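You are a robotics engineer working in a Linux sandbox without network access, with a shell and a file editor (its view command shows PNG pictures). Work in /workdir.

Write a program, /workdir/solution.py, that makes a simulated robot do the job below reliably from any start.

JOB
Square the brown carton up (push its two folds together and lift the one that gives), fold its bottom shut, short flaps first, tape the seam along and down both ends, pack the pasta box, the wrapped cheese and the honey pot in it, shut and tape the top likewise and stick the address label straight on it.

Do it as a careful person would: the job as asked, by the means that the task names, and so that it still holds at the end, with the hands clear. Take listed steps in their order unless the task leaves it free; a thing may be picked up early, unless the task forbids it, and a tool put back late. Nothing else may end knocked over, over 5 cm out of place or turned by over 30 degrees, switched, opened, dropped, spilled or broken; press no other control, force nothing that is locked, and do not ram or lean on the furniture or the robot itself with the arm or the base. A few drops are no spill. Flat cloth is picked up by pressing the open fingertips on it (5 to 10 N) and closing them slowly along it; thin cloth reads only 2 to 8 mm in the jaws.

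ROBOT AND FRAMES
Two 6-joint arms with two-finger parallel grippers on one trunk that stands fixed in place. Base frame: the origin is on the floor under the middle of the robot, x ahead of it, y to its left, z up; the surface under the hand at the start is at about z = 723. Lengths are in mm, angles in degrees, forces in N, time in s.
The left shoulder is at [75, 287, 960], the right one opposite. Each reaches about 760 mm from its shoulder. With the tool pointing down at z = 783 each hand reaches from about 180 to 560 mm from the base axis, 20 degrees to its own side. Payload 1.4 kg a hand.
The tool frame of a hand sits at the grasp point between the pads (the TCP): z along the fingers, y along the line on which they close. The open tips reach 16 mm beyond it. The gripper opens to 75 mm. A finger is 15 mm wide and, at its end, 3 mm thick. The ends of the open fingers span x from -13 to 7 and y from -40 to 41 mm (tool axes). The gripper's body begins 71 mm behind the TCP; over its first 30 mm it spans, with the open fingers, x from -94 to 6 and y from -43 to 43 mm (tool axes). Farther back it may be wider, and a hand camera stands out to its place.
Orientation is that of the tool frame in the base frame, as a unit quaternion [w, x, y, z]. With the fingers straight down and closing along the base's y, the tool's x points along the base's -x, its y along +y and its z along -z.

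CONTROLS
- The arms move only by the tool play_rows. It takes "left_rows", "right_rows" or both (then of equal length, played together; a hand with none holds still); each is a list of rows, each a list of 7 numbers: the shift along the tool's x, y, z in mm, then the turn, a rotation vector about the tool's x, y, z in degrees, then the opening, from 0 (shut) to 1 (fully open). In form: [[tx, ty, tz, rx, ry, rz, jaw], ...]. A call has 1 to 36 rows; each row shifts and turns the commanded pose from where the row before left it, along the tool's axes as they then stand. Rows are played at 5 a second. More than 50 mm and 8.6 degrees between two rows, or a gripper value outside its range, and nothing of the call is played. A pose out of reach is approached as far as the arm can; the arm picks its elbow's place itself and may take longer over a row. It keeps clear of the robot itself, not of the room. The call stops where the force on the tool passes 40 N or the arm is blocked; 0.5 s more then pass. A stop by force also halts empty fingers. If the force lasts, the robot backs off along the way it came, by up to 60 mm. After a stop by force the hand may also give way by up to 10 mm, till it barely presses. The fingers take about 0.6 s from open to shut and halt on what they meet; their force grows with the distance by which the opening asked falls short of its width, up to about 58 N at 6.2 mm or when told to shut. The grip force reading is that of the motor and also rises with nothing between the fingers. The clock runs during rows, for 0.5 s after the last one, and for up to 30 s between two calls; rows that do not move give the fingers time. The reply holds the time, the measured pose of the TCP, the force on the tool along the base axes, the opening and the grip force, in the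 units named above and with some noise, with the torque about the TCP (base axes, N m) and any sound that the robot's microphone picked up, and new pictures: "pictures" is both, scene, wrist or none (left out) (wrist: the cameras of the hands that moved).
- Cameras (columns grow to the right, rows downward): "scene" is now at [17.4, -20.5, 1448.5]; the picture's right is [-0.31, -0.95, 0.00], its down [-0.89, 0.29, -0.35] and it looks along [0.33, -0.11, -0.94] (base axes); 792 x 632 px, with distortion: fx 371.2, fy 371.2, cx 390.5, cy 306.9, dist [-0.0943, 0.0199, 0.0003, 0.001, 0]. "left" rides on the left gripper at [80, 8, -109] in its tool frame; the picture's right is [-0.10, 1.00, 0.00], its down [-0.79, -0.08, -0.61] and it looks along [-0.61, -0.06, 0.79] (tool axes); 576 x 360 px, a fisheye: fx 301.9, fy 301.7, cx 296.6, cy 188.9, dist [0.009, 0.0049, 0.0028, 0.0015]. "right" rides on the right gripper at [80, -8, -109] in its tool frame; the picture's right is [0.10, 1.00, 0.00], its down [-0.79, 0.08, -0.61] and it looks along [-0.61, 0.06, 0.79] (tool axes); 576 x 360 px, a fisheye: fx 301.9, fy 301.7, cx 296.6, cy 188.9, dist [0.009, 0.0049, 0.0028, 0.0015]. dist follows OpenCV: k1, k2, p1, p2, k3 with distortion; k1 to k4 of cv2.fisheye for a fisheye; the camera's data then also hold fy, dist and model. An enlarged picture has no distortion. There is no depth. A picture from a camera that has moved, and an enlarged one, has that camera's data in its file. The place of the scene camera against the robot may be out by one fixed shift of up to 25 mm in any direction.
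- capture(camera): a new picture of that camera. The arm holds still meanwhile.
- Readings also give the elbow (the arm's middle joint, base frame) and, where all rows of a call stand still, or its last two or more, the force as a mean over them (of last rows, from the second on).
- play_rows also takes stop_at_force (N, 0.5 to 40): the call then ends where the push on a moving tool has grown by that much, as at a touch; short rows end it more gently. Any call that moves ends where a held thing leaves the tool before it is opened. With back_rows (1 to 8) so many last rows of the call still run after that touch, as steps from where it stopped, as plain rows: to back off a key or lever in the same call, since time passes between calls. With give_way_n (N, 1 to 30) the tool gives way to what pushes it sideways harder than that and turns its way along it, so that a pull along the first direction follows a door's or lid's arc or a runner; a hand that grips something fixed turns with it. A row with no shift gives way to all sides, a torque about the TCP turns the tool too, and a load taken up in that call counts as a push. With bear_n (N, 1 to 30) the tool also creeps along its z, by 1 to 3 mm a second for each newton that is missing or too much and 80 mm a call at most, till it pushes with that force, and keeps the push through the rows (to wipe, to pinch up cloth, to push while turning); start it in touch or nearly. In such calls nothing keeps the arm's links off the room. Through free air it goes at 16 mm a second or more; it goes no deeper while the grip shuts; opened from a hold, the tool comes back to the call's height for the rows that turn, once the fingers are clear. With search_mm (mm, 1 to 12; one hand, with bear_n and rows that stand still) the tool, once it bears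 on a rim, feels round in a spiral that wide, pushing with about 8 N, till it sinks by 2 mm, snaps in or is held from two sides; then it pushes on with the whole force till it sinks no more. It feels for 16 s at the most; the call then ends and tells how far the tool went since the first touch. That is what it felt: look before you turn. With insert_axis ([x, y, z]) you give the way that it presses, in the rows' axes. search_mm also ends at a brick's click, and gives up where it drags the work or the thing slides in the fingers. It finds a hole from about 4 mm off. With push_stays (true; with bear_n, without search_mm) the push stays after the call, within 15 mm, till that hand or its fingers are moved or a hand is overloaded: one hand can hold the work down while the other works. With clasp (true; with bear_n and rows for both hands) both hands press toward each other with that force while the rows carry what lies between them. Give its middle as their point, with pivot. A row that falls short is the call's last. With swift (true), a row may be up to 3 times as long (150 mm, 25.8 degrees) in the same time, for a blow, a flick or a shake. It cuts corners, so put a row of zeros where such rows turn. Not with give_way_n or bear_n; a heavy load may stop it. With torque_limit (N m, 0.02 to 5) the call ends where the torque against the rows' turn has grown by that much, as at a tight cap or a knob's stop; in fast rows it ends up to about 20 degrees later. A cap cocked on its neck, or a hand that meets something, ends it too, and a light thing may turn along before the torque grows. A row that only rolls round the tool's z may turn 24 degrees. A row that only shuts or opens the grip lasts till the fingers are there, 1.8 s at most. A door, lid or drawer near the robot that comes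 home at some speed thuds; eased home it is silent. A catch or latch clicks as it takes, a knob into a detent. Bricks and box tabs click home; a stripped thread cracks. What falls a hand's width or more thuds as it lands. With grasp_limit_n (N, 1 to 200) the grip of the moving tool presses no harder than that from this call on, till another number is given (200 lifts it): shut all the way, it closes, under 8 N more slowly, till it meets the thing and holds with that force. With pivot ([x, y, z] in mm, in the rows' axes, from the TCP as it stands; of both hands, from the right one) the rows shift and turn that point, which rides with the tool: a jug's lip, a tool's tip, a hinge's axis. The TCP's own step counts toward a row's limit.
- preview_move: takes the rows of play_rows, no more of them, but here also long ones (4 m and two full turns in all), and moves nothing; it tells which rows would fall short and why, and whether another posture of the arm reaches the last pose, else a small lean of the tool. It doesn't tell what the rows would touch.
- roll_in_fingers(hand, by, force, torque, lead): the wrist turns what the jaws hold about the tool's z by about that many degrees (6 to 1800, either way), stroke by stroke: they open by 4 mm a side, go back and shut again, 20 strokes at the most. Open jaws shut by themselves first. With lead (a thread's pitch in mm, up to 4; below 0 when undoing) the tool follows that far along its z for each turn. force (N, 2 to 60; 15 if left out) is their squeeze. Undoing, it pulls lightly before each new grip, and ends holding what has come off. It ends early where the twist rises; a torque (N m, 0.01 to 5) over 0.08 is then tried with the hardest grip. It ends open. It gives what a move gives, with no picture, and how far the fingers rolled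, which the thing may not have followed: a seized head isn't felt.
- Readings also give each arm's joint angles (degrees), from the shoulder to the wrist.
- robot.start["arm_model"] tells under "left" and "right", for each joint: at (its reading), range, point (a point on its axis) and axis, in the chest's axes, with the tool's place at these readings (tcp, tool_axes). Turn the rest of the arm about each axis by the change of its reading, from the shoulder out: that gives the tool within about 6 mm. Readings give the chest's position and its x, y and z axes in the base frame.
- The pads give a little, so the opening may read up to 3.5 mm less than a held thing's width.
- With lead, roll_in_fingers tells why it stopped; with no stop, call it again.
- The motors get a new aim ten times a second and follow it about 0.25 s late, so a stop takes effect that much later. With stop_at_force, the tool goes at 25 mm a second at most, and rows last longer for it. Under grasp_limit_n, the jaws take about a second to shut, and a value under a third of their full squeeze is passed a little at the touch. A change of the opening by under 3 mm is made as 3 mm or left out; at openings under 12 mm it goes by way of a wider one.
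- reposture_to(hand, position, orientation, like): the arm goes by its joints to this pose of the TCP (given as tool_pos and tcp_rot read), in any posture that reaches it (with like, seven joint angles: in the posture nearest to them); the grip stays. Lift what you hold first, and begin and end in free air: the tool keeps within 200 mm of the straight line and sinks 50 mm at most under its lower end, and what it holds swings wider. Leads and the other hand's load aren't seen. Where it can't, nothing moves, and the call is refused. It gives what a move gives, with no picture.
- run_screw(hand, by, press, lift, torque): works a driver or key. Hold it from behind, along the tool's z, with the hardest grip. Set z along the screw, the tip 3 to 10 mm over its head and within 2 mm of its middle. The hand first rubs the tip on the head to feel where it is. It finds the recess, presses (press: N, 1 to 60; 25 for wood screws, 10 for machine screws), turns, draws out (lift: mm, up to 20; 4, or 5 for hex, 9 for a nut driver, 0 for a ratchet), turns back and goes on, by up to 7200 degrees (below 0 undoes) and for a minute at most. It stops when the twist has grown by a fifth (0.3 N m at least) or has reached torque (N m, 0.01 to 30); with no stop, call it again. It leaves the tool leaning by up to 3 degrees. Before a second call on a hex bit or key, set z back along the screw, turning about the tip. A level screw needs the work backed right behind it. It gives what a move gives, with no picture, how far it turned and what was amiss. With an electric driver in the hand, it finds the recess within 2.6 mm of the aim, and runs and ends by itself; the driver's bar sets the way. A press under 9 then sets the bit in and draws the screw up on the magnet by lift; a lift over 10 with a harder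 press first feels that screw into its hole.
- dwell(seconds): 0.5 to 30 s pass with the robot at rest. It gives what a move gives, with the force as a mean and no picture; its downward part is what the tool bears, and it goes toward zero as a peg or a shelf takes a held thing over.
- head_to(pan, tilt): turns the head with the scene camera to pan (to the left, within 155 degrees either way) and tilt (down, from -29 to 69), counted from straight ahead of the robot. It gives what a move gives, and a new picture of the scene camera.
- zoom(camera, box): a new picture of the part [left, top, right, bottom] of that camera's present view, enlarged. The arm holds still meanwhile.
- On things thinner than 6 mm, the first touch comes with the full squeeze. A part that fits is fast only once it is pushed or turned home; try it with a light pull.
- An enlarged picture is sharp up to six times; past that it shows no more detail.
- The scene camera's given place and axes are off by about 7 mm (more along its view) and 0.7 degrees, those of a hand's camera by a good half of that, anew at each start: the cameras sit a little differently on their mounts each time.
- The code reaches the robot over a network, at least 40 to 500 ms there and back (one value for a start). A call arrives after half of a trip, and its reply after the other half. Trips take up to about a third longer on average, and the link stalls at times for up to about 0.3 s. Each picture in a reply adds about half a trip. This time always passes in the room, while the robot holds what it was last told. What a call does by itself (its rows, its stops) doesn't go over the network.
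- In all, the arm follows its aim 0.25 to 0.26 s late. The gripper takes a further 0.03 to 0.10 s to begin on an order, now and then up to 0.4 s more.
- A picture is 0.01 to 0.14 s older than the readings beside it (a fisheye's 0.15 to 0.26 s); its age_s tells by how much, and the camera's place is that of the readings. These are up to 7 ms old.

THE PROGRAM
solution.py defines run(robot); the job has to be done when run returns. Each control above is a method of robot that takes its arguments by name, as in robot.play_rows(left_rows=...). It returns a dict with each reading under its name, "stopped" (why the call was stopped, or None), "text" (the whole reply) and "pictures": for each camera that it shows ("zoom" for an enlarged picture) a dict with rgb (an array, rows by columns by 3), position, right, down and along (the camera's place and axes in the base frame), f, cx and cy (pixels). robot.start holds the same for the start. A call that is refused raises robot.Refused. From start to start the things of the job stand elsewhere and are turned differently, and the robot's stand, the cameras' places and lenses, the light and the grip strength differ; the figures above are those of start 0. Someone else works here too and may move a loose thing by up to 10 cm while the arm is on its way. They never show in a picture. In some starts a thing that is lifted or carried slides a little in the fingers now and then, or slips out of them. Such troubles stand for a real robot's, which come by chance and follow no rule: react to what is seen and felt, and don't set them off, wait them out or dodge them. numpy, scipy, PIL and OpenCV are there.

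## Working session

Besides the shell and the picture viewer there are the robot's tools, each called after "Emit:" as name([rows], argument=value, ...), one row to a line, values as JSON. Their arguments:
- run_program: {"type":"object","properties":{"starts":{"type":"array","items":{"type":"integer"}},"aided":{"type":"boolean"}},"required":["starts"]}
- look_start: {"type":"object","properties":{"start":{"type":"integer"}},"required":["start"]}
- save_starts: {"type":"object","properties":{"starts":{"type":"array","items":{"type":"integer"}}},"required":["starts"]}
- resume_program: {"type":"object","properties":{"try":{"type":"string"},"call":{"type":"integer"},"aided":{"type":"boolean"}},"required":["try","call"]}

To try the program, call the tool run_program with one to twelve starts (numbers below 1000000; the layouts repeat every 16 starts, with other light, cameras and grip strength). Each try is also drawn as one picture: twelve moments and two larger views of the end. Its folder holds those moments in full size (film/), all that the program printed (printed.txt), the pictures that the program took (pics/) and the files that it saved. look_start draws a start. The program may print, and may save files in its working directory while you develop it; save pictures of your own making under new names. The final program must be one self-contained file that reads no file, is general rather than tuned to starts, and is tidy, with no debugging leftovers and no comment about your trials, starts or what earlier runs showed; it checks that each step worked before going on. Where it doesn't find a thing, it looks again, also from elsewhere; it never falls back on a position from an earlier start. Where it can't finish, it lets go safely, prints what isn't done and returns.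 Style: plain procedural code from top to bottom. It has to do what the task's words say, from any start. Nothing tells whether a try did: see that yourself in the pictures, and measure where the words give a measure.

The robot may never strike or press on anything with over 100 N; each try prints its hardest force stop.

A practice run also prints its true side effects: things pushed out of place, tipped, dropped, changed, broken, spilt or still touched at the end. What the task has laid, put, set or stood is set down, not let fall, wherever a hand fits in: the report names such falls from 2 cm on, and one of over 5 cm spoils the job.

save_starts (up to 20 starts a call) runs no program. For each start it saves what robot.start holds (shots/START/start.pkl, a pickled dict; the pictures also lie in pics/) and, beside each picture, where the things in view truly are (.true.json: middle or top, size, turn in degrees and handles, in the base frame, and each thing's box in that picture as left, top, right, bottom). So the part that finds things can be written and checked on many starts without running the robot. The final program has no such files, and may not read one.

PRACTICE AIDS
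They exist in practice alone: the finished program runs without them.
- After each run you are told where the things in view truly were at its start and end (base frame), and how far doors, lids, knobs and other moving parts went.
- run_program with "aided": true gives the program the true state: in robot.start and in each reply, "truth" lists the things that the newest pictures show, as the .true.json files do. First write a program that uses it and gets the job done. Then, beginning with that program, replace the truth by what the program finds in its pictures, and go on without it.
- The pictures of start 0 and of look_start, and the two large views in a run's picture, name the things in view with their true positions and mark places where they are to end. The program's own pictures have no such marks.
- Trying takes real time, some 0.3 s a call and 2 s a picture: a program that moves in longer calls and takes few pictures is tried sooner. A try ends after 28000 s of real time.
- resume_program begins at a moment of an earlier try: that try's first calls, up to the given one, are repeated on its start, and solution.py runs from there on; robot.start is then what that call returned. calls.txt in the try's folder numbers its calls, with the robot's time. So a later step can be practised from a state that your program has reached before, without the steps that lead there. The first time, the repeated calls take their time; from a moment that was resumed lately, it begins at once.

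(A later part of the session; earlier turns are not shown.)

Emit:
run_program(starts=[205,224,17,18,19,20,21,22,23,29], aided=true)

```text
start 205: the program ran to its end; ended at 1720 s after 722 calls; force stops 1, the hardest at 44 N; side effects: parcel honey was dropped, not set down; parcel cheese was dropped, not set down; parcel pasta was dropped, not set down; pasta box was let fall 16 cm into its place; wrapped cheese was let fall 21 cm into its place; honey pot was let fall 22 cm into its place; picture: runs/138_start205/film.png
truly, at the start (base frame, mm): brown carton middle [455.0, 65.0, 725.0], turned -90.0 degrees; pasta box middle [471.0, 286.0, 750.0], turned 88.0 degrees; brown carton inside top [410.0, 65.0, 806.0], turned -90.0 degrees; wrapped cheese middle [341.0, 289.0, 740.0], turned 23.0 degrees; honey pot middle [375.0, -431.0, 751.0], turned 39.0 degrees; address label middle [580.0, 300.0, 795.0], turned -90.0 degrees; brown carton back bottom flap middle [364.0, -95.0, 734.0], turned to 0.0 degrees (shut 90.0, open 0.0); brown carton back wall middle [455.0, -95.0, 734.0], turned to 178.0 degrees (shut 90.0, open 0.0); brown carton front bottom flap middle [364.0, 65.0, 725.0], turned to 0.0 degrees (shut 90.0, open 0.0); brown carton left bottom flap middle [368.0, 105.0, 731.0], turned to 0.0 degrees (shut 90.0, open 0.0); brown carton back top flap middle [546.0, -95.0, 734.0], turned to 0.0 degrees (shut 90.0, open 0.0); brown carton left wall middle [455.0, 105.0, 731.0], turned to 2.0 degrees (shut 90.0, open 0.0); red tape gun middle [458.0, -320.0, 749.0], turned 0.0 degrees; brown carton front top flap middle [546.0, 65.0, 725.0], turned to 0.0 degrees (shut 90.0, open 0.0); brown carton left top flap middle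 [542.0, 105.0, 731.0], turned to 0.0 degrees (shut 90.0, open 0.0)
truly, at the end (base frame, mm): brown carton middle [395.0, 100.0, 775.0], turned 13.0 degrees; pasta box middle [483.0, 178.0, 778.0], turned 59.0 degrees; wrapped cheese middle [415.0, 46.0, 749.0], turned 12.0 degrees; honey pot middle [675.0, -30.0, 746.0], turned 102.0 degrees; address label middle [580.0, 300.0, 795.0], turned -90.0 degrees; red tape gun middle [459.0, -319.0, 749.0], turned 0.0 degrees; label feeder middle [606.0, 300.0, 757.0], turned -90.0 degrees
truly, parts that move: brown carton back bottom flap turns from 90 (shut) to 0 (open) degrees: 0 at the start, -5.2 to 90.7 on the way, 90 at the end; brown carton back wall turns from 90 (shut) to 0 (open) degrees: 178 at the start, 45 to 178 on the way, 89.2 at the end; brown carton front bottom flap turns from 90 (shut) to 0 (open) degrees: 0 at the start, 0 to 90.9 on the way, 90 at the end; brown carton left bottom flap turns from 90 (shut) to 0 (open) degrees: 0 at the start, -0.3 to 161.6 on the way, 94.2 at the end; brown carton back top flap turns from 90 (shut) to 0 (open) degrees: 0 at the start, -50.9 to 90.3 on the way, 53.3 at the end; brown carton left wall turns from 90 (shut) to 0 (open) degrees: 2 at the start, 2 to 135 on the way, 90.8 at the end; brown carton front top flap turns from 90 (shut) to 0 (open) degrees: 0 at the start, -50.5 to 90.3 on the way, 52.4 at the end; brown carton left top flap turns from 90 (shut) to 0 (open) degrees: 0 at the start, -1.4 to 151.8 on the way, 90.1 at the end

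start 224: the program ran to its end; ended at 1188 s after 566 calls; force stops 0; side effects: parcel honey was dropped, not set down; parcel pasta was dropped, not set down; pasta box was let fall 19 cm into its place; picture: runs/138_start224/film.png
truly, at the start (base frame, mm): brown carton middle [355.0, -35.0, 725.0], turned -90.0 degrees; pasta box middle [340.0, 210.0, 750.0], turned -87.0 degrees; brown carton inside top [310.0, -35.0, 806.0], turned -90.0 degrees; wrapped cheese middle [230.0, 200.0, 740.0], turned -147.0 degrees; honey pot middle [317.0, -559.0, 751.0], turned -86.0 degrees; address label middle [480.0, 200.0, 795.0], turned -90.0 degrees; brown carton back bottom flap middle [264.0, -195.0, 734.0], turned to 0.0 degrees (shut 90.0, open 0.0); brown carton back wall middle [355.0, -195.0, 734.0], turned to 178.0 degrees (shut 90.0, open 0.0); brown carton front bottom flap middle [264.0, -35.0, 725.0], turned to 0.0 degrees (shut 90.0, open 0.0); brown carton back top flap middle [446.0, -195.0, 734.0], turned to 0.0 degrees (shut 90.0, open 0.0); brown carton left bottom flap middle [268.0, 5.0, 731.0], turned to 0.0 degrees (shut 90.0, open 0.0); brown carton left wall middle [355.0, 5.0, 731.0], turned to 2.0 degrees (shut 90.0, open 0.0); brown carton front top flap middle [446.0, -35.0, 725.0], turned to 0.0 degrees (shut 90.0, open 0.0); brown carton left top flap middle [442.0, 5.0, 731.0], turned to 0.0 degrees (shut 90.0, open 0.0); red tape gun middle [358.0, -420.0, 749.0], turned 0.0 degrees; label feeder middle [506.0, 200.0, 757.0], turned -90.0 degrees
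truly, at the end (base frame, mm): brown carton middle [390.0, 57.0, 775.0], turned 11.0 degrees; pasta box middle [440.0, -72.0, 759.0], turned 11.0 degrees; wrapped cheese middle [396.0, -4.0, 750.0], turned -169.0 degrees; honey pot middle [466.0, -188.0, 749.0], turned 135.0 degrees; address label middle [480.0, 200.0, 795.0], turned -90.0 degrees; red tape gun middle [363.0, -424.0, 749.0], turned 0.0 degrees; carton leaflet middle [654.0, -426.0, 853.0], turned -92.0 degrees; label feeder middle [506.0, 200.0, 757.0], turned -90.0 degrees
truly, parts that move: brown carton back bottom flap turns from 90 (shut) to 0 (open) degrees: 0 at the start, -5.9 to 90.8 on the way, 90 at the end; brown carton back wall turns from 90 (shut) to 0 (open) degrees: 178 at the start, 45 to 178 on the way, 88.5 at the end; brown carton front bottom flap turns from 90 (shut) to 0 (open) degrees: 0 at the start, -0.5 to 90.7 on the way, 90 at the end; brown carton back top flap turns from 90 (shut) to 0 (open) degrees: 0 at the start, -49.5 to 90.3 on the way, 53.3 at the end; brown carton left bottom flap turns from 90 (shut) to 0 (open) degrees: 0 at the start, 0 to 162.6 on the way, 89.7 at the end; brown carton left wall turns from 90 (shut) to 0 (open) degrees: 2 at the start, 2 to 135 on the way, 91.5 at the end; brown carton front top flap turns from 90 (shut) to 0 (open) degrees: 0 at the start, -50.1 to 90.5 on the way, 52.6 at the end; brown carton left top flap turns from 90 (shut) to 0 (open) degrees: 0 at the start, 0 to 160.9 on the way, 98.2 at the end

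start 17: the program ran to its end; ended at 1472 s after 685 calls; force stops 1, the hardest at 53 N; side effects: parcel honey broken; spilled 68 ml or g; parcel pasta was dropped, not set down; parcel cheese was dropped, not set down; parcel honey was dropped, not set down; something was spilt; picture: runs/138_start17/film.png
truly, at the start (base frame, mm): brown carton middle [347.0, -33.0, 725.0], turned -71.0 degrees; pasta box middle [466.0, 378.0, 750.0], turned -25.0 degrees; brown carton inside top [305.0, -48.0, 806.0], turned -71.0 degrees; wrapped cheese middle [313.0, 285.0, 740.0], turned -74.0 degrees; honey pot middle [277.0, -519.0, 751.0], turned 102.0 degrees; address label middle [634.0, 184.0, 795.0], turned -87.0 degrees; brown carton back wall middle [400.0, -184.0, 734.0], turned to 178.0 degrees (shut 90.0, open 0.0); brown carton back bottom flap middle [314.0, -214.0, 734.0], turned to 0.0 degrees (shut 90.0, open 0.0); brown carton back top flap middle [486.0, -154.0, 734.0], turned to 0.0 degrees (shut 90.0, open 0.0); brown carton front bottom flap middle [261.0, -63.0, 725.0], turned to 0.0 degrees (shut 90.0, open 0.0); brown carton left top flap middle [416.0, 34.0, 731.0], turned to 0.0 degrees (shut 90.0, open 0.0); brown carton left wall middle [334.0, 5.0, 731.0], turned to 2.0 degrees (shut 90.0, open 0.0); brown carton left bottom flap middle [251.0, -24.0, 731.0], turned to 0.0 degrees (shut 90.0, open 0.0); brown carton front top flap middle [433.0, -3.0, 725.0], turned to 0.0 degrees (shut 90.0, open 0.0); red tape gun middle [406.0, -376.0, 749.0], turned 0.0 degrees; label feeder middle [660.0, 185.0, 757.0], turned -87.0 degrees
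truly, at the end (base frame, mm): brown carton middle [369.0, 60.0, 775.0], turned 9.0 degrees; pasta box middle [569.0, 109.0, 778.0], turned 178.0 degrees; brown carton inside top [382.0, -21.0, 731.0], turned 9.0 degrees; wrapped cheese middle [385.0, 11.0, 749.0], turned 9.0 degrees; honey pot middle [-2615.0, -4871.0, -59993.0], turned 70.0 degrees; address label middle [634.0, 184.0, 795.0], turned -87.0 degrees; red tape gun middle [403.0, -357.0, 749.0], turned -4.0 degrees
truly, parts that move: brown carton back wall turns from 90 (shut) to 0 (open) degrees: 178 at the start, 45 to 178 on the way, 89.6 at the end; brown carton back bottom flap turns from 90 (shut) to 0 (open) degrees: 0 at the start, -5.9 to 90.8 on the way, 90 at the end; brown carton back top flap turns from 90 (shut) to 0 (open) degrees: 0 at the start, -51.9 to 90.3 on the way, 53.3 at the end; brown carton front bottom flap turns from 90 (shut) to 0 (open) degrees: 0 at the start, 0 to 90.9 on the way, 90 at the end; brown carton left top flap turns from 90 (shut) to 0 (open) degrees: 0 at the start, -0.9 to 150.4 on the way, 88.8 at the end; brown carton left wall turns from 90 (shut) to 0 (open) degrees: 2 at the start, 2 to 135 on the way, 90.4 at the end; brown carton left bottom flap turns from 90 (shut) to 0 (open) degrees: 0 at the start, 0 to 161.9 on the way, 90.2 at the end; brown carton front top flap turns from 90 (shut) to 0 (open) degrees: 0 at the start, -50.7 to 90.3 on the way, 52.1 at the end

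start 18: the program ran to its end; ended at 1340 s after 544 calls; force stops 0; side effects: parcel cheese was dropped, not set down; parcel pasta was dropped, not set down; pasta box was let fall 6 cm into its place; wrapped cheese was let fall 16 cm into its place; honey pot was let fall 3 cm into its place; picture: runs/138_start18/film.png
truly, at the start (base frame, mm): pasta box middle [483.0, 317.0, 750.0], turned 14.0 degrees; brown carton inside top [503.0, 112.0, 806.0], turned -116.0 degrees; wrapped cheese middle [380.0, 429.0, 740.0], turned -72.0 degrees; honey pot middle [539.0, -402.0, 751.0], turned 1.0 degrees; address label middle [729.0, 291.0, 795.0], turned -79.0 degrees; brown carton back bottom flap middle [392.0, -12.0, 734.0], turned to 0.0 degrees (shut 90.0, open 0.0); brown carton back wall middle [474.0, -52.0, 734.0], turned to 178.0 degrees (shut 90.0, open 0.0); brown carton left bottom flap middle [482.0, 166.0, 731.0], turned to 0.0 degrees (shut 90.0, open 0.0); brown carton front bottom flap middle [461.0, 132.0, 725.0], turned to 0.0 degrees (shut 90.0, open 0.0); brown carton back top flap middle [556.0, -91.0, 734.0], turned to 0.0 degrees (shut 90.0, open 0.0); brown carton left wall middle [561.0, 128.0, 731.0], turned to 2.0 degrees (shut 90.0, open 0.0); red tape gun middle [519.0, -293.0, 749.0], turned -1.0 degrees; brown carton front top flap middle [626.0, 53.0, 725.0], turned to 0.0 degrees (shut 90.0, open 0.0); brown carton left top flap middle [639.0, 90.0, 731.0], turned to 0.0 degrees (shut 90.0, open 0.0)
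truly, at the end (base frame, mm): brown carton middle [397.0, 105.0, 775.0], turned 14.0 degrees; pasta box middle [456.0, -21.0, 759.0], turned 14.0 degrees; brown carton inside top [417.0, 25.0, 731.0], turned 14.0 degrees; wrapped cheese middle [410.0, 49.0, 750.0], turned 15.0 degrees; honey pot middle [488.0, 64.0, 762.0], turned 24.0 degrees; address label middle [729.0, 291.0, 795.0], turned -79.0 degrees; red tape gun middle [518.0, -295.0, 749.0], turned -1.0 degrees
truly, parts that move: brown carton back bottom flap turns from 90 (shut) to 0 (open) degrees: 0 at the start, -4.7 to 90.6 on the way, 90 at the end; brown carton back wall turns from 90 (shut) to 0 (open) degrees: 178 at the start, 45 to 178 on the way, 92.4 at the end; brown carton left bottom flap turns from 90 (shut) to 0 (open) degrees: 0 at the start, 0 to 162.1 on the way, 89.7 at the end; brown carton front bottom flap turns from 90 (shut) to 0 (open) degrees: 0 at the start, 0 to 90.6 on the way, 90 at the end; brown carton back top flap turns from 90 (shut) to 0 (open) degrees: 0 at the start, -52.1 to 90.3 on the way, 52.9 at the end; brown carton left wall turns from 90 (shut) to 0 (open) degrees: 2 at the start, 2 to 135 on the way, 87.6 at the end; brown carton front top flap turns from 90 (shut) to 0 (open) degrees: 0 at the start, -54.1 to 90.5 on the way, 53.2 at the end; brown carton left top flap turns from 90 (shut) to 0 (open) degrees: 0 at the start, 0 to 161.9 on the way, 98.9 at the end

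start 19: the program ran to its end; ended at 1259 s after 624 calls; force stops 2, the hardest at 135 N; side effects: parcel honey was dropped, not set down; parcel cheese was dropped, not set down; wrapped cheese was let fall 7 cm into its place; honey pot was let fall 22 cm into its place; picture: runs/138_start19/film.png
truly, at the start (base frame, mm): pasta box middle [572.0, 415.0, 750.0], turned 106.0 degrees; brown carton inside top [463.0, 145.0, 806.0], turned -100.0 degrees; wrapped cheese middle [368.0, 443.0, 740.0], turned 52.0 degrees; honey pot middle [415.0, -390.0, 751.0], turned -172.0 degrees; address label middle [760.0, 305.0, 795.0], turned -84.0 degrees; brown carton back bottom flap middle [388.0, -4.0, 734.0], turned to 0.0 degrees (shut 90.0, open 0.0); brown carton back wall middle [478.0, -21.0, 734.0], turned to 178.0 degrees (shut 90.0, open 0.0); brown carton left bottom flap middle [428.0, 192.0, 731.0], turned to 0.0 degrees (shut 90.0, open 0.0); brown carton front bottom flap middle [417.0, 153.0, 725.0], turned to 0.0 degrees (shut 90.0, open 0.0); brown carton left wall middle [514.0, 176.0, 731.0], turned to 2.0 degrees (shut 90.0, open 0.0); brown carton back top flap middle [568.0, -37.0, 734.0], turned to 0.0 degrees (shut 90.0, open 0.0); red tape gun middle [524.0, -251.0, 749.0], turned -4.0 degrees; brown carton front top flap middle [596.0, 120.0, 725.0], turned to 0.0 degrees (shut 90.0, open 0.0); brown carton left top flap middle [600.0, 161.0, 731.0], turned to 0.0 degrees (shut 90.0, open 0.0)
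truly, at the end (base frame, mm): brown carton middle [397.0, 110.0, 775.0], turned 16.0 degrees; pasta box middle [455.0, -14.0, 759.0], turned 16.0 degrees; brown carton inside top [419.0, 32.0, 731.0], turned 16.0 degrees; wrapped cheese middle [413.0, 53.0, 750.0], turned 16.0 degrees; honey pot middle [602.0, -127.0, 749.0], turned -22.0 degrees; address label middle [760.0, 305.0, 795.0], turned -84.0 degrees; red tape gun middle [463.0, -346.0, 749.0], turned 28.0 degrees
truly, parts that move: brown carton back bottom flap turns from 90 (shut) to 0 (open) degrees: 0 at the start, -4.9 to 90.9 on the way, 90 at the end; brown carton back wall turns from 90 (shut) to 0 (open) degrees: 178 at the start, 45 to 178 on the way, 89.7 at the end; brown carton left bottom flap turns from 90 (shut) to 0 (open) degrees: 0 at the start, 0 to 161.7 on the way, 89.7 at the end; brown carton front bottom flap turns from 90 (shut) to 0 (open) degrees: 0 at the start, 0 to 90.9 on the way, 90 at the end; brown carton left wall turns from 90 (shut) to 0 (open) degrees: 2 at the start, 2 to 135 on the way, 90.3 at the end; brown carton back top flap turns from 90 (shut) to 0 (open) degrees: 0 at the start, -50.2 to 90.3 on the way, 53.3 at the end; brown carton front top flap turns from 90 (shut) to 0 (open) degrees: 0 at the start, -50.9 to 90.7 on the way, 52 at the end; brown carton left top flap turns from 90 (shut) to 0 (open) degrees: 0 at the start, -0.8 to 160.6 on the way, 98.1 at the end

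start 20: the program ran to its end; ended at 1179 s after 513 calls; force stops 0; side effects: parcel honey was dropped, not set down; pasta box was let fall 4 cm into its place; honey pot was let fall 22 cm into its place; picture: runs/138_start20/film.png
truly, at the start (base frame, mm): pasta box middle [370.0, 260.0, 750.0], turned -82.0 degrees; brown carton inside top [337.0, -29.0, 806.0], turned -99.0 degrees; wrapped cheese middle [320.0, 405.0, 740.0], turned -13.0 degrees; honey pot middle [408.0, -543.0, 751.0], turned -33.0 degrees; address label middle [562.0, 274.0, 795.0], turned -70.0 degrees; brown carton back bottom flap middle [267.0, -180.0, 734.0], turned to 0.0 degrees (shut 90.0, open 0.0); brown carton back wall middle [357.0, -194.0, 734.0], turned to 178.0 degrees (shut 90.0, open 0.0); brown carton front bottom flap middle [291.0, -22.0, 725.0], turned to 0.0 degrees (shut 90.0, open 0.0); brown carton left bottom flap middle [301.0, 17.0, 731.0], turned to 0.0 degrees (shut 90.0, open 0.0); brown carton left wall middle [387.0, 4.0, 731.0], turned to 2.0 degrees (shut 90.0, open 0.0); brown carton back top flap middle [447.0, -208.0, 734.0], turned to 0.0 degrees (shut 90.0, open 0.0); brown carton front top flap middle [471.0, -50.0, 725.0], turned to 0.0 degrees (shut 90.0, open 0.0); brown carton left top flap middle [474.0, -9.0, 731.0], turned to 0.0 degrees (shut 90.0, open 0.0); red tape gun middle [398.0, -394.0, 749.0], turned 9.0 degrees; label feeder middle [586.0, 283.0, 757.0], turned -70.0 degrees
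truly, at the end (base frame, mm): brown carton middle [382.0, 57.0, 775.0], turned 13.0 degrees; pasta box middle [425.0, -69.0, 759.0], turned 16.0 degrees; wrapped cheese middle [394.0, -3.0, 750.0], turned 13.0 degrees; address label middle [562.0, 274.0, 795.0], turned -70.0 degrees; red tape gun middle [398.0, -409.0, 749.0], turned -1.0 degrees; label feeder middle [586.0, 283.0, 757.0], turned -70.0 degrees
truly, parts that move: brown carton back bottom flap turns from 90 (shut) to 0 (open) degrees: 0 at the start, -5.1 to 90.8 on the way, 90 at the end; brown carton back wall turns from 90 (shut) to 0 (open) degrees: 178 at the start, 45 to 178 on the way, 90.1 at the end; brown carton front bottom flap turns from 90 (shut) to 0 (open) degrees: 0 at the start, 0 to 90.9 on the way, 90 at the end; brown carton left bottom flap turns from 90 (shut) to 0 (open) degrees: 0 at the start, -1 to 161.2 on the way, 89.7 at the end; brown carton left wall turns from 90 (shut) to 0 (open) degrees: 2 at the start, 2 to 135 on the way, 89.9 at the end; brown carton back top flap turns from 90 (shut) to 0 (open) degrees: 0 at the start, -50.3 to 90.3 on the way, 52.4 at the end; brown carton front top flap turns from 90 (shut) to 0 (open) degrees: 0 at the start, -52.5 to 90.7 on the way, 52.8 at the end; brown carton left top flap turns from 90 (shut) to 0 (open) degrees: 0 at the start, -1.5 to 158 on the way, 96.4 at the end

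start 21: the program ran to its end; ended at 1737 s after 718 calls; force stops 2, the hardest at 59 N; side effects: parcel honey broken; spilled 68 ml or g; parcel right top is still touched; parcel honey was dropped, not set down; something was spilt; picture: runs/138_start21/film.png
truly, at the start (base frame, mm): brown carton middle [347.0, 25.0, 725.0], turned -69.0 degrees; pasta box middle [386.0, 385.0, 750.0], turned -60.0 degrees; brown carton inside top [306.0, 9.0, 806.0], turned -69.0 degrees; wrapped cheese middle [281.0, 316.0, 740.0], turned -72.0 degrees; honey pot middle [280.0, -481.0, 751.0], turned 53.0 degrees; address label middle [569.0, 311.0, 795.0], turned -81.0 degrees; brown carton back bottom flap middle [321.0, -157.0, 734.0], turned to 0.0 degrees (shut 90.0, open 0.0); brown carton back wall middle [406.0, -124.0, 734.0], turned to 178.0 degrees (shut 90.0, open 0.0); brown carton front bottom flap middle [262.0, -8.0, 725.0], turned to 0.0 degrees (shut 90.0, open 0.0); brown carton left bottom flap middle [251.0, 30.0, 731.0], turned to 0.0 degrees (shut 90.0, open 0.0); brown carton left wall middle [333.0, 62.0, 731.0], turned to 2.0 degrees (shut 90.0, open 0.0); brown carton back top flap middle [491.0, -91.0, 734.0], turned to 0.0 degrees (shut 90.0, open 0.0); brown carton front top flap middle [432.0, 58.0, 725.0], turned to 0.0 degrees (shut 90.0, open 0.0); brown carton left top flap middle [414.0, 94.0, 731.0], turned to 0.0 degrees (shut 90.0, open 0.0); label feeder middle [595.0, 315.0, 757.0], turned -81.0 degrees; red tape gun middle [411.0, -343.0, 749.0], turned -4.0 degrees
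truly, at the end (base frame, mm): brown carton middle [397.0, 32.0, 775.0], turned 34.0 degrees; pasta box middle [452.0, 182.0, 753.0], turned -2.0 degrees; brown carton inside top [443.0, -35.0, 731.0], turned 34.0 degrees; wrapped cheese middle [427.0, -20.0, 750.0], turned 34.0 degrees; honey pot middle [-2572.0, -4856.0, -60004.0], turned -112.0 degrees; address label middle [569.0, 311.0, 795.0], turned -81.0 degrees; brown carton front top flap middle [393.0, 39.0, 866.0], turned to -11.4 degrees (shut 90.0, open 0.0); brown carton right top flap middle [514.0, 11.0, 823.0], turned to 88.2 degrees (shut 90.0, open 0.0); brown carton right wall middle [547.0, 35.0, 775.0], turned to 87.6 degrees (shut 90.0, open 0.0); brown carton back top flap middle [505.0, -115.0, 862.0], turned to -27.1 degrees (shut 90.0, open 0.0); brown carton back wall middle [495.0, -99.0, 775.0], turned to 92.4 degrees (shut 90.0, open 0.0); brown carton right bottom flap middle [514.0, 11.0, 728.0], turned to 89.7 degrees (shut 90.0, open 0.0); brown carton left top flap middle [377.0, -79.0, 813.0], turned to 102.4 degrees (shut 90.0, open 0.0); brown carton back bottom flap middle [472.0, -66.0, 725.0], turned to 90.0 degrees (shut 90.0, open 0.0); brown carton front bottom flap middle [420.0, -1.0, 725.0], turned to 90.0 degrees (shut 90.0, open 0.0); brown carton left wall middle [345.0, -102.0, 775.0], turned to 87.6 degrees (shut 90.0, open 0.0)
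truly, parts that move: brown carton back bottom flap turns from 90 (shut) to 0 (open) degrees: 0 at the start, -7.1 to 90.7 on the way, 90 at the end; brown carton back wall turns from 90 (shut) to 0 (open) degrees: 178 at the start, 45 to 178 on the way, 92.4 at the end; brown carton front bottom flap turns from 90 (shut) to 0 (open) degrees: 0 at the start, 0 to 90.7 on the way, 90 at the end; brown carton left bottom flap turns from 90 (shut) to 0 (open) degrees: 0 at the start, 0 to 163.3 on the way, 89.7 at the end; brown carton left wall turns from 90 (shut) to 0 (open) degrees: 2 at the start, 2 to 135 on the way, 87.6 at the end; brown carton back top flap turns from 90 (shut) to 0 (open) degrees: 0 at the start, -49.9 to 6.7 on the way, -27.1 at the end; brown carton front top flap turns from 90 (shut) to 0 (open) degrees: 0 at the start, -52.2 to 4.8 on the way, -11.4 at the end; brown carton left top flap turns from 90 (shut) to 0 (open) degrees: 0 at the start, -2.6 to 168.6 on the way, 102.4 at the end

start 22: the program ran to its end; ended at 1919 s after 756 calls; force stops 0; side effects: none; picture: runs/138_start22/film.png
truly, at the start (base frame, mm): brown carton middle [367.0, 33.0, 725.0], turned -83.0 degrees; pasta box middle [402.0, 379.0, 750.0], turned 109.0 degrees; brown carton inside top [323.0, 27.0, 806.0], turned -83.0 degrees; wrapped cheese middle [277.0, 313.0, 740.0], turned -92.0 degrees; honey pot middle [313.0, -483.0, 751.0], turned 83.0 degrees; address label middle [539.0, 347.0, 795.0], turned -113.0 degrees; brown carton front bottom flap middle [277.0, 22.0, 725.0], turned to 0.0 degrees (shut 90.0, open 0.0); brown carton back bottom flap middle [295.0, -137.0, 734.0], turned to 0.0 degrees (shut 90.0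, open 0.0); brown carton left bottom flap middle [276.0, 62.0, 731.0], turned to 0.0 degrees (shut 90.0, open 0.0); brown carton back wall middle [386.0, -126.0, 734.0], turned to 178.0 degrees (shut 90.0, open 0.0); brown carton left wall middle [362.0, 72.0, 731.0], turned to 2.0 degrees (shut 90.0, open 0.0); brown carton front top flap middle [458.0, 43.0, 725.0], turned to 0.0 degrees (shut 90.0, open 0.0); brown carton back top flap middle [477.0, -115.0, 734.0], turned to 0.0 degrees (shut 90.0, open 0.0); brown carton left top flap middle [449.0, 83.0, 731.0], turned to 0.0 degrees (shut 90.0, open 0.0); red tape gun middle [418.0, -326.0, 749.0], turned -1.0 degrees; label feeder middle [563.0, 337.0, 757.0], turned -113.0 degrees
truly, at the end (base frame, mm): brown carton middle [388.0, -41.0, 854.0], turned -79.0 degrees; pasta box middle [402.0, 379.0, 750.0], turned 109.0 degrees; brown carton inside top [469.0, -25.0, 899.0], turned -79.0 degrees; wrapped cheese middle [277.0, 313.0, 740.0], turned -92.0 degrees; honey pot middle [313.0, -483.0, 751.0], turned 83.0 degrees; address label middle [539.0, 347.0, 795.0], turned -113.0 degrees; red tape gun middle [418.0, -326.0, 749.0], turned -1.0 degrees; label feeder middle [563.0, 337.0, 757.0], turned -113.0 degrees; brown carton right wall middle [492.0, -148.0, 854.0], turned to 87.6 degrees (shut 90.0, open 0.0)
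truly, parts that move: brown carton front bottom flap turns from 90 (shut) to 0 (open) degrees: 0 at the start, -2.9 to 0.3 on the way, -1.5 at the end; brown carton back bottom flap turns from 90 (shut) to 0 (open) degrees: 0 at the start, -5.4 to 1.6 on the way, -1.3 at the end; brown carton left bottom flap turns from 90 (shut) to 0 (open) degrees: 0 at the start, 0 to 157.5 on the way, 96.8 at the end; brown carton back wall turns from 90 (shut) to 0 (open) degrees: 178 at the start, 45 to 178 on the way, 92.4 at the end; brown carton left wall turns from 90 (shut) to 0 (open) degrees: 2 at the start, 2 to 135 on the way, 87.6 at the end; brown carton front top flap turns from 90 (shut) to 0 (open) degrees: 0 at the start, -10.2 to 3.9 on the way, -1 at the end; brown carton back top flap turns from 90 (shut) to 0 (open) degrees: 0 at the start, 0 to 9.8 on the way, 4.4 at the end; brown carton left top flap turns from 90 (shut) to 0 (open) degrees: 0 at the start, 0 to 0 on the way, 0 at the end

start 23: the program ran to its end; ended at 1326 s after 576 calls; force stops 0; side effects: parcel honey was dropped, not set down; honey pot was let fall 7 cm into its place; picture: runs/138_start23/film.png
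truly, at the start (base frame, mm): brown carton middle [317.0, 16.0, 725.0], turned -84.0 degrees; pasta box middle [403.0, 271.0, 750.0], turned 16.0 degrees; brown carton inside top [273.0, 11.0, 806.0], turned -84.0 degrees; wrapped cheese middle [271.0, 323.0, 740.0], turned -164.0 degrees; honey pot middle [339.0, -452.0, 751.0], turned 59.0 degrees; address label middle [564.0, 333.0, 795.0], turned -112.0 degrees; brown carton back bottom flap middle [243.0, -153.0, 734.0], turned to 0.0 degrees (shut 90.0, open 0.0); brown carton front bottom flap middle [226.0, 6.0, 725.0], turned to 0.0 degrees (shut 90.0, open 0.0); brown carton back wall middle [334.0, -143.0, 734.0], turned to 178.0 degrees (shut 90.0, open 0.0); brown carton left bottom flap middle [226.0, 47.0, 731.0], turned to 0.0 degrees (shut 90.0, open 0.0); brown carton left wall middle [313.0, 56.0, 731.0], turned to 2.0 degrees (shut 90.0, open 0.0); brown carton back top flap middle [425.0, -133.0, 734.0], turned to 0.0 degrees (shut 90.0, open 0.0); brown carton front top flap middle [408.0, 26.0, 725.0], turned to 0.0 degrees (shut 90.0, open 0.0); brown carton left top flap middle [400.0, 65.0, 731.0], turned to 0.0 degrees (shut 90.0, open 0.0); red tape gun middle [409.0, -320.0, 749.0], turned 0.0 degrees; label feeder middle [588.0, 324.0, 757.0], turned -112.0 degrees
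truly, at the end (base frame, mm): brown carton middle [392.0, 102.0, 775.0], turned 15.0 degrees; pasta box middle [440.0, -23.0, 759.0], turned 17.0 degrees; wrapped cheese middle [404.0, 43.0, 750.0], turned -165.0 degrees; honey pot middle [496.0, 65.0, 762.0], turned 59.0 degrees; address label middle [564.0, 333.0, 795.0], turned -112.0 degrees; red tape gun middle [412.0, -322.0, 749.0], turned 0.0 degrees; label feeder middle [588.0, 324.0, 757.0], turned -112.0 degrees
truly, parts that move: brown carton back bottom flap turns from 90 (shut) to 0 (open) degrees: 0 at the start, -6.4 to 91 on the way, 90 at the end; brown carton front bottom flap turns from 90 (shut) to 0 (open) degrees: 0 at the start, 0 to 91 on the way, 90 at the end; brown carton back wall turns from 90 (shut) to 0 (open) degrees: 178 at the start, 45 to 178 on the way, 90.4 at the end; brown carton left bottom flap turns from 90 (shut) to 0 (open) degrees: 0 at the start, -1.8 to 161.2 on the way, 89.7 at the end; brown carton left wall turns from 90 (shut) to 0 (open) degrees: 2 at the start, 2 to 135 on the way, 89.6 at the end; brown carton back top flap turns from 90 (shut) to 0 (open) degrees: 0 at the start, -50.6 to 88.4 on the way, 50.6 at the end; brown carton front top flap turns from 90 (shut) to 0 (open) degrees: 0 at the start, -51.9 to 90.6 on the way, 53.1 at the end; brown carton left top flap turns from 90 (shut) to 0 (open) degrees: 0 at the start, -1.7 to 164.8 on the way, 100.7 at the end

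start 29: the program ran to its end; ended at 1395 s after 650 calls; force stops 9, the hardest at 47 N; side effects: parcel honey was dropped, not set down; honey pot was let fall 11 cm into its place; picture: runs/138_start29/film.png
truly, at the start (base frame, mm): brown carton middle [455.0, 65.0, 725.0], turned -90.0 degrees; pasta box middle [471.0, 286.0, 750.0], turned 88.0 degrees; brown carton inside top [410.0, 65.0, 806.0], turned -90.0 degrees; wrapped cheese middle [341.0, 289.0, 740.0], turned 23.0 degrees; honey pot middle [375.0, -431.0, 751.0], turned 39.0 degrees; address label middle [580.0, 300.0, 795.0], turned -90.0 degrees; brown carton back bottom flap middle [364.0, -95.0, 734.0], turned to 0.0 degrees (shut 90.0, open 0.0); brown carton front bottom flap middle [364.0, 65.0, 725.0], turned to 0.0 degrees (shut 90.0, open 0.0); brown carton left bottom flap middle [368.0, 105.0, 731.0], turned to 0.0 degrees (shut 90.0, open 0.0); brown carton back wall middle [455.0, -95.0, 734.0], turned to 178.0 degrees (shut 90.0, open 0.0); brown carton left wall middle [455.0, 105.0, 731.0], turned to 2.0 degrees (shut 90.0, open 0.0); brown carton back top flap middle [546.0, -95.0, 734.0], turned to 0.0 degrees (shut 90.0, open 0.0); brown carton front top flap middle [546.0, 65.0, 725.0], turned to 0.0 degrees (shut 90.0, open 0.0); brown carton left top flap middle [542.0, 105.0, 731.0], turned to 0.0 degrees (shut 90.0, open 0.0); red tape gun middle [459.0, -320.0, 749.0], turned 0.0 degrees
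truly, at the end (base frame, mm): brown carton middle [378.0, 108.0, 775.0], turned 17.0 degrees; pasta box middle [518.0, 354.0, 750.0], turned 87.0 degrees; wrapped cheese middle [391.0, 48.0, 755.0], turned 16.0 degrees; honey pot middle [474.0, 75.0, 756.0], turned 108.0 degrees; address label middle [580.0, 300.0, 795.0], turned -90.0 degrees; red tape gun middle [460.0, -321.0, 749.0], turned -1.0 degrees; brown carton front top flap middle [372.0, 127.0, 862.0], turned to -28.5 degrees (shut 90.0, open 0.0); label feeder middle [606.0, 300.0, 757.0], turned -90.0 degrees
truly, parts that move: brown carton back bottom flap turns from 90 (shut) to 0 (open) degrees: 0 at the start, -5.3 to 90.8 on the way, 90.1 at the end; brown carton front bottom flap turns from 90 (shut) to 0 (open) degrees: 0 at the start, 0 to 90.9 on the way, 90.1 at the end; brown carton left bottom flap turns from 90 (shut) to 0 (open) degrees: 0 at the start, 0 to 161.6 on the way, 89.8 at the end; brown carton back wall turns from 90 (shut) to 0 (open) degrees: 178 at the start, 45 to 178 on the way, 89.4 at the end; brown carton left wall turns from 90 (shut) to 0 (open) degrees: 2 at the start, 2 to 135 on the way, 90.6 at the end; brown carton back top flap turns from 90 (shut) to 0 (open) degrees: 0 at the start, -51.6 to 8.8 on the way, -28.1 at the end; brown carton front top flap turns from 90 (shut) to 0 (open) degrees: 0 at the start, -51.7 to 2 on the way, -28.5 at the end; brown carton left top flap turns from 90 (shut) to 0 (open) degrees: 0 at the start, -1.5 to 120.2 on the way, 72.3 at the end
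```

```bash
cd /workdir; grep -E 'MARK|RETRY|FAILED|carton #|fold #|pinch|twist|carried|TEXT' runs/138_start22/log.txt | sed -n '1,48p' | cut -c1-175
```

```text
MARK calibrate 56 t 125 11:24
MARK survey 67 t 137 11:24
  carried #89 [450.   0. 723.] [ -3. -18.   8.] [-3. 23.  3.] [-8. -5.  8.] -11.6 235.1 | [466. -18. 818.] yaw 77 wall 97 B 0 -0 0 0 T 0 -0 2 0
  carton #100 [463. -30. 807.] yaw -13 sh -6 [-0. -1.  0.  0.] 0.89 0.89 c1.00 | [463. -31. 806.] yaw 77 wall 84 B -0 0 0 0 T -0 0 1 0
  carried #105 [450.   0. 723.] [ -9. -21.   5.] [ 9. 20.  3.] [ 2. -2.  1.] -7.5 230.5 | [452. -18. 806.] yaw 81 wall 102 B -0 0 0 0 T -0 0 1 0
  carton #116 [451. -21. 807.] yaw -8 sh 3 [-1. -1.  0.  0.] 0.90 0.90 c1.00 | [450. -22. 806.] yaw 82 wall 93 B -0 0 0 0 T -0 0 1 0
MARK square_up 117 t 281 11:28
  pinch #124 2.9 [-0. -1.  3.] | [482. -26. 839.] yaw 80 wall 90 B -0 0 0 -5 T -0 0 3 0
  carried #130 2.9 [-2.  1. -0.] | [419.  22. 867.] yaw -90 wall 84 B -0 0 0 -2 T -0 0 2 0
  carton #135 [425.  48. 855.] yaw 90 sh -7 [-1. -2. -0.  1.] 0.49 0.58 c1.00 | [422.  22. 854.] yaw -90 wall 77 B -0 0 0 1 T -0 0 2 0
  pinch #140 2.9 [0. 1. 3.] | [424.  26. 854.] yaw -90 wall 81 B -0 0 0 1 T -0 0 2 0
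  carton #150 [428.  -0. 855.] yaw 88 sh -8 [-1. -1. -1. -0.] 0.55 0.55 c1.00 | [426. -21. 854.] yaw 88 wall 83 B -0 0 0 1 T -0 0 2 0
MARK stand_up 151 t 367 11:30
  twist #159 3.9 0.0 2.9 [ 11. -13.  10.] [ 4. 14. -0.] | [442.   0. 872.] yaw -90 wall 88 B 31 -14 -1 1 T -0 0 -1 10
  carton #165 [436. -19. 855.] yaw 90 sh 3 [ 2.  1. -2. -0.] 0.73 0.73 c1.00 | [435. -20. 854.] yaw -90 wall 87 B 14 1 -1 1 T -0 0 -0 1
  twist #172 2.5 0.4 2.9 [ 12. -16.   7.] [ 3. 15.  1.] | [439. -10. 865.] yaw -89 wall 87 B 37 -11 -1 1 T -0 0 0 1
  carton #178 [451. -17. 855.] yaw 97 sh 3 [ 8. -0. -2. -0.] 0.78 0.78 c1.00 | [450. -17. 854.] yaw -83 wall 87 B 16 0 -1 1 T -0 0 0 2
  twist #188 1.2 0.0 2.9 [  9. -15.   6.] [ 1. 13. -1.] | [454.  -8. 864.] yaw -82 wall 87 B 40 -10 -1 1 T -0 0 0 2
  carton #194 [456. -23. 855.] yaw 97 sh 2 [ 7. -2. -2. -0.] 0.74 0.74 c1.00 | [456. -24. 854.] yaw -83 wall 88 B 24 -1 -1 1 T -0 0 0 2
  fold #206 {'left': 0, 'right': 1} 160 | [457. -16. 855.] yaw -83 wall 88 B 151 163 -1 -1 T -0 0 -1 2
  carton #211 [460. -16. 855.] yaw 97 sh 2 [103. 104.  -2.  -3.] 0.81 0.81 c1.00 | [458. -16. 854.] yaw -83 wall 88 B 107 107 -1 -1 T 0 -0 -1 4
  pinch #220 0.0 [-22.  -6. -30.] | [475. -23. 856.] yaw -76 wall 88 B 99 101 -1 -2 T 0 -0 -1 4
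  carton #224 [476. -23. 855.] yaw 104 sh 3 [ 96. 101.  -2.  -2.] 0.81 0.81 c1.00 | [474. -24. 854.] yaw -76 wall 88 B 99 101 -1 -2 T 0 -0 -1 4
  pinch #233 0.0 [-89. -35. -59.] | [473. -24. 854.] yaw -77 wall 88 B 99 101 -1 -1 T 0 -0 -1 4
  carton #237 [475. -23. 855.] yaw 103 sh 2 [ 95. 104.  -2.  -2.] 0.80 0.80 c1.00 | [468. -26. 858.] yaw -77 wall 88 B 99 101 -1 -1 T 0 -0 -1 4
  pinch #246 0.0 [-89. -35. -56.] | [472. -24. 854.] yaw -77 wall 88 B 99 101 -1 -1 T 0 -0 -1 4
  carton #250 [475. -24. 855.] yaw 103 sh 2 [ 95. 105.  -3.  -2.] 0.80 0.80 c1.00 | [468. -26. 858.] yaw -77 wall 88 B 99 101 -1 -1 T 0 -0 -1 4
  pinch #259 0.0 [-87. -33. -57.] | [472. -25. 854.] yaw -77 wall 88 B 98 101 -1 -1 T 0 -0 -1 4
  carton #263 [476. -24. 855.] yaw 103 sh 2 [ 96. 102.  -3.  -1.] 0.80 0.80 c1.00 | [470. -26. 856.] yaw -77 wall 88 B 98 101 -1 -1 T 0 -0 -1 4
  pinch #272 0.0 [-81. -32. -55.] | [472. -25. 854.] yaw -77 wall 88 B 98 101 -1 -1 T 0 -0 -1 4
  carton #276 [475. -25. 855.] yaw 103 sh 2 [ 95. 100.  -3.  -2.] 0.80 0.80 c1.00 | [472. -26. 855.] yaw -77 wall 88 B 98 101 -1 -1 T 0 -0 -1 4
  pinch #285 0.0 [-85. -32. -55.] | [472. -26. 854.] yaw -77 wall 88 B 98 101 -1 -1 T 0 -0 -1 4
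  carton #289 [475. -25. 855.] yaw 102 sh 2 [95. 97. -3. -2.] 0.79 0.79 c1.00 | [470. -26. 856.] yaw -77 wall 88 B 98 101 -1 -1 T 0 -0 -1 4
  pinch #298 0.0 [-84. -33. -55.] | [472. -26. 854.] yaw -78 wall 88 B 97 101 -1 -1 T 0 -0 -1 4
  carton #302 [474. -25. 855.] yaw 102 sh 2 [95. 98. -3. -2.] 0.79 0.79 c1.00 | [469. -27. 856.] yaw -78 wall 88 B 97 101 -1 -1 T 0 -0 -1 4
  pinch #311 0.0 [-84. -33. -59.] | [472. -26. 854.] yaw -78 wall 88 B 97 101 -1 -1 T 0 -0 -1 4
  carton #315 [474. -25. 855.] yaw 102 sh 2 [ 95. 101.  -3.  -2.] 0.80 0.80 c1.00 | [470. -26. 855.] yaw -78 wall 88 B 97 101 -1 -1 T 0 -0 -1 4
RETRY fold_bottom 315 the carton does not get to its place
  carton #320 [474. -25. 855.] yaw 102 sh 2 [ 95. 102.  -3.  -2.] 0.79 0.79 c1.00 | [470. -26. 855.] yaw -78 wall 88 B 97 101 -1 -1 T 0 -0 -1 4
  pinch #329 0.0 [-83. -32. -58.] | [471. -26. 854.] yaw -78 wall 88 B 97 101 -1 -1 T 0 -0 -1 4
  carton #333 [474. -26. 855.] yaw 102 sh 2 [ 95. 102.  -3.  -1.] 0.80 0.80 c1.00 | [471. -26. 854.] yaw -78 wall 88 B 97 101 -1 -1 T 0 -0 -1 4
  pinch #342 0.0 [-82. -32. -58.] | [471. -26. 854.] yaw -78 wall 88 B 97 101 -1 -1 T 0 -0 -1 4
  carton #346 [474. -26. 855.] yaw 102 sh 2 [ 95. 104.  -3.  -2.] 0.80 0.80 c1.00 | [471. -26. 854.] yaw -78 wall 88 B 97 101 -1 -1 T 0 -0 -1 4
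  pinch #355 0.0 [-83. -31. -56.] | [470. -26. 854.] yaw -78 wall 88 B 97 101 -1 -1 T 0 -0 -1 4
  carton #359 [473. -26. 855.] yaw 102 sh 2 [ 95. 101.  -3.  -2.] 0.80 0.80 c1.00 | [470. -26. 854.] yaw -78 wall 88 B 97 101 -1 -1 T 0 -0 -1 4
  pinch #368 0.0 [-81. -30. -56.] | [470. -26. 854.] yaw -78 wall 88 B 97 101 -1 -1 T 0 -0 -1 4
  carton #372 [473. -26. 855.] yaw 102 sh 2 [ 95. 100.  -3.  -2.] 0.80 0.80 c1.00 | [470. -26. 854.] yaw -78 wall 88 B 97 101 -1 -1 T 0 -0 -1 4
  pinch #381 0.0 [-83. -31. -58.] | [470. -27. 854.] yaw -78 wall 88 B 97 101 -1 -1 T 0 -0 -1 4
```

```bash
cd /workdir; cat src/i_flaps.py; sed -n '/^def square_standing/,$p;' src/h_turn.py | head -0; grep -n '^def ' src/h_turn.py
```

```text
# ---------------------------------------------------------------- folding flaps

def flap_way(carton, side, angle, radius, axes, newtons=0, along=0, sense=1):
    """The shut fingers on an upper flap that stands at an angle, at a radius from its crease.

    With a sense of 1 they push it shut, from outside; with -1 they push it open.
    """
    _, inward, direction, _ = wall(carton, side)
    out, face = Z * cos(angle) + inward * sin(angle), sense * (inward * cos(angle) - Z * sin(angle))
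    corner = TIP + vec(8, 3, 0) * np.tanh(4 * face @ axes)
    return way(hinge(carton, side) + direction * along + out * radius - face * BOARD / 2, axes, 0, corner, face * newtons)


def note_flap(side, angle):
    upper = WORLD["carton"]["upper"].copy()
    upper[side] = angle
    WORLD["carton"] = {**WORLD["carton"], "upper": upper}


def reach_flaps(sides, finger):
    """Brings each hand behind its flap. finger(hand, side, angle) gives the way points."""
    starts = {hand: finger(hand, side, min(WORLD["carton"]["upper"][side] - 22, 20)) for hand, side in sides.items()}
    for hand, start in starts.items():
        travel(hand, shifted(start, 45 * Z + 20 * SIDE[hand] * Y, axes=turn(-12 * SIDE[hand] * X) @ start["axes"]), rest=0)
    check_place()
    move({hand: [start] for hand, start in starts.items()}, rest=0.6)
    settle(*sides, within=2.5)


def angle_at_finger(hand, side):
    arm = where(hand, aim(hand)["at"]) - hinge(WORLD["carton"], side)
    return wrapped(heading((arm[2], arm @ wall(WORLD["carton"], side)[1])) - 90) + 90


def fold_flaps(sides, finger, last):
    """Folds flaps stage by stage, and no farther if one sticks; gives the angle that they have come to."""
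    angles = np.arange(last, min(WORLD["carton"]["upper"][side] for side in sides.values()) - 20, -8)[::-1]
    for stage in np.array_split(angles, len(angles) // 4 + 1):
        move({hand: [finger(hand, side, angle) for angle in stage] for hand, side in sides.items()}, mm=12, rest=0.2)
        #D print('    fold', stage[-1], *[(off(hand), round(angle_at_finger(hand, side))) for hand, side in sides.items()])
        if min(angle_at_finger(hand, side) for hand, side in sides.items()) < stage[-1] - 24:
            break
    for side in sides.values():
        note_flap(side, stage[-1])
    #D tell('fold', sides, last)
    return stage[-1]


def leave_flaps(sides, finger):
    back = {hand: [shifted(finger(hand, side, angle), push=0 * Z) for angle in np.linspace(WORLD["carton"]["upper"][side], 40, 7)]
            for hand, side in sides.items()}
    move({hand: points + [shifted(points[-1], 45 * Z + 25 * SIDE[hand] * Y)] for hand, points in back.items()}, mm=15)


def crease(sides, finger, last, seconds):
    """Folds flaps, one for each hand, and holds them till their creases have set."""
    reach_flaps(sides, finger)
    if fold_flaps(sides, finger, last) == last:
        wait(seconds)
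    leave_flaps(sides, finger)


def fold_short_flaps():
    """Folds the short flaps far in, so that they spring back no farther than level."""
    def finger(hand, side, angle):
        axes = pointing(hand, 12, np.interp(angle, (10, 80, 115, 155), (5, 30, 30, 15)), -90, yaw_of(WORLD["carton"]) - 90)
        radius = np.interp(angle, (-20, 20, 70, 115, 150), (62, 58, 70, 61, 54))
        return flap_way(WORLD["carton"], side, angle, radius, axes, np.interp(angle, (-10, 40), (0, 4)))

    for _ in range(3):
        crease({"left": FAR, "right": NEAR}, finger, 160, 22)
        carton = look_at_carton({**WORLD["carton"], "upper": vec(90, 90, 0, 0)}, flaps=(35, 35, 5, 5))
        if carton["upper"][:2].min() > 82:
            return
    raise Trouble("the short flaps do not stay down")


def long_finger(hand, side, angle):
    axes = pointing(hand, 16 - 6 * SIDE[hand], np.interp(angle, (10, 75), (35, 45)), -20, yaw_of(WORLD["carton"]))
    return flap_way(WORLD["carton"], side, angle, np.interp(angle, (-20, 60), (66, 62)), axes, np.interp(angle, (0, 60), (0, 4)))


def fold_long_flaps():
    for _ in range(3):
        crease({"left": LEFT, "right": RIGHT}, long_finger, 90, 18)
        carton = look_at_carton({**WORLD["carton"], "upper": AJAR}, flaps=(3, 3, 22, 22))
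        if carton["upper"][2:].min() > 42:
            return
    raise Trouble("the long flaps do not fold")


def fold_bottom():
    if WORLD["carton"]["upper"][:2].min() < 82:
        stand_up()
        true_up()
        fold_short_flaps()
    if WORLD["carton"]["upper"][2:].max() < 25:
        set_upright(*taping_spot())
    fold_long_flaps()
6:def flap_grip(hand, carton, flap, offset, slant):
16:def gripping(carton, grip, up=0, jaw=0):
20:def drawn_back(point, distance, up=0, **changes):
24:def camera_room(hand, carton, point):
30:def tumble_ways(carton, flap, place, yaw, hand, offset, slant, dip):
49:def plan_tumble(carton, flap, place, yaw):
63:def tumble(hand, reach, pinch, carry, leave):
82:def stand_on_far_end(place, yaw):
98:def true_up():
129:def swing_round(place, yaw):
```

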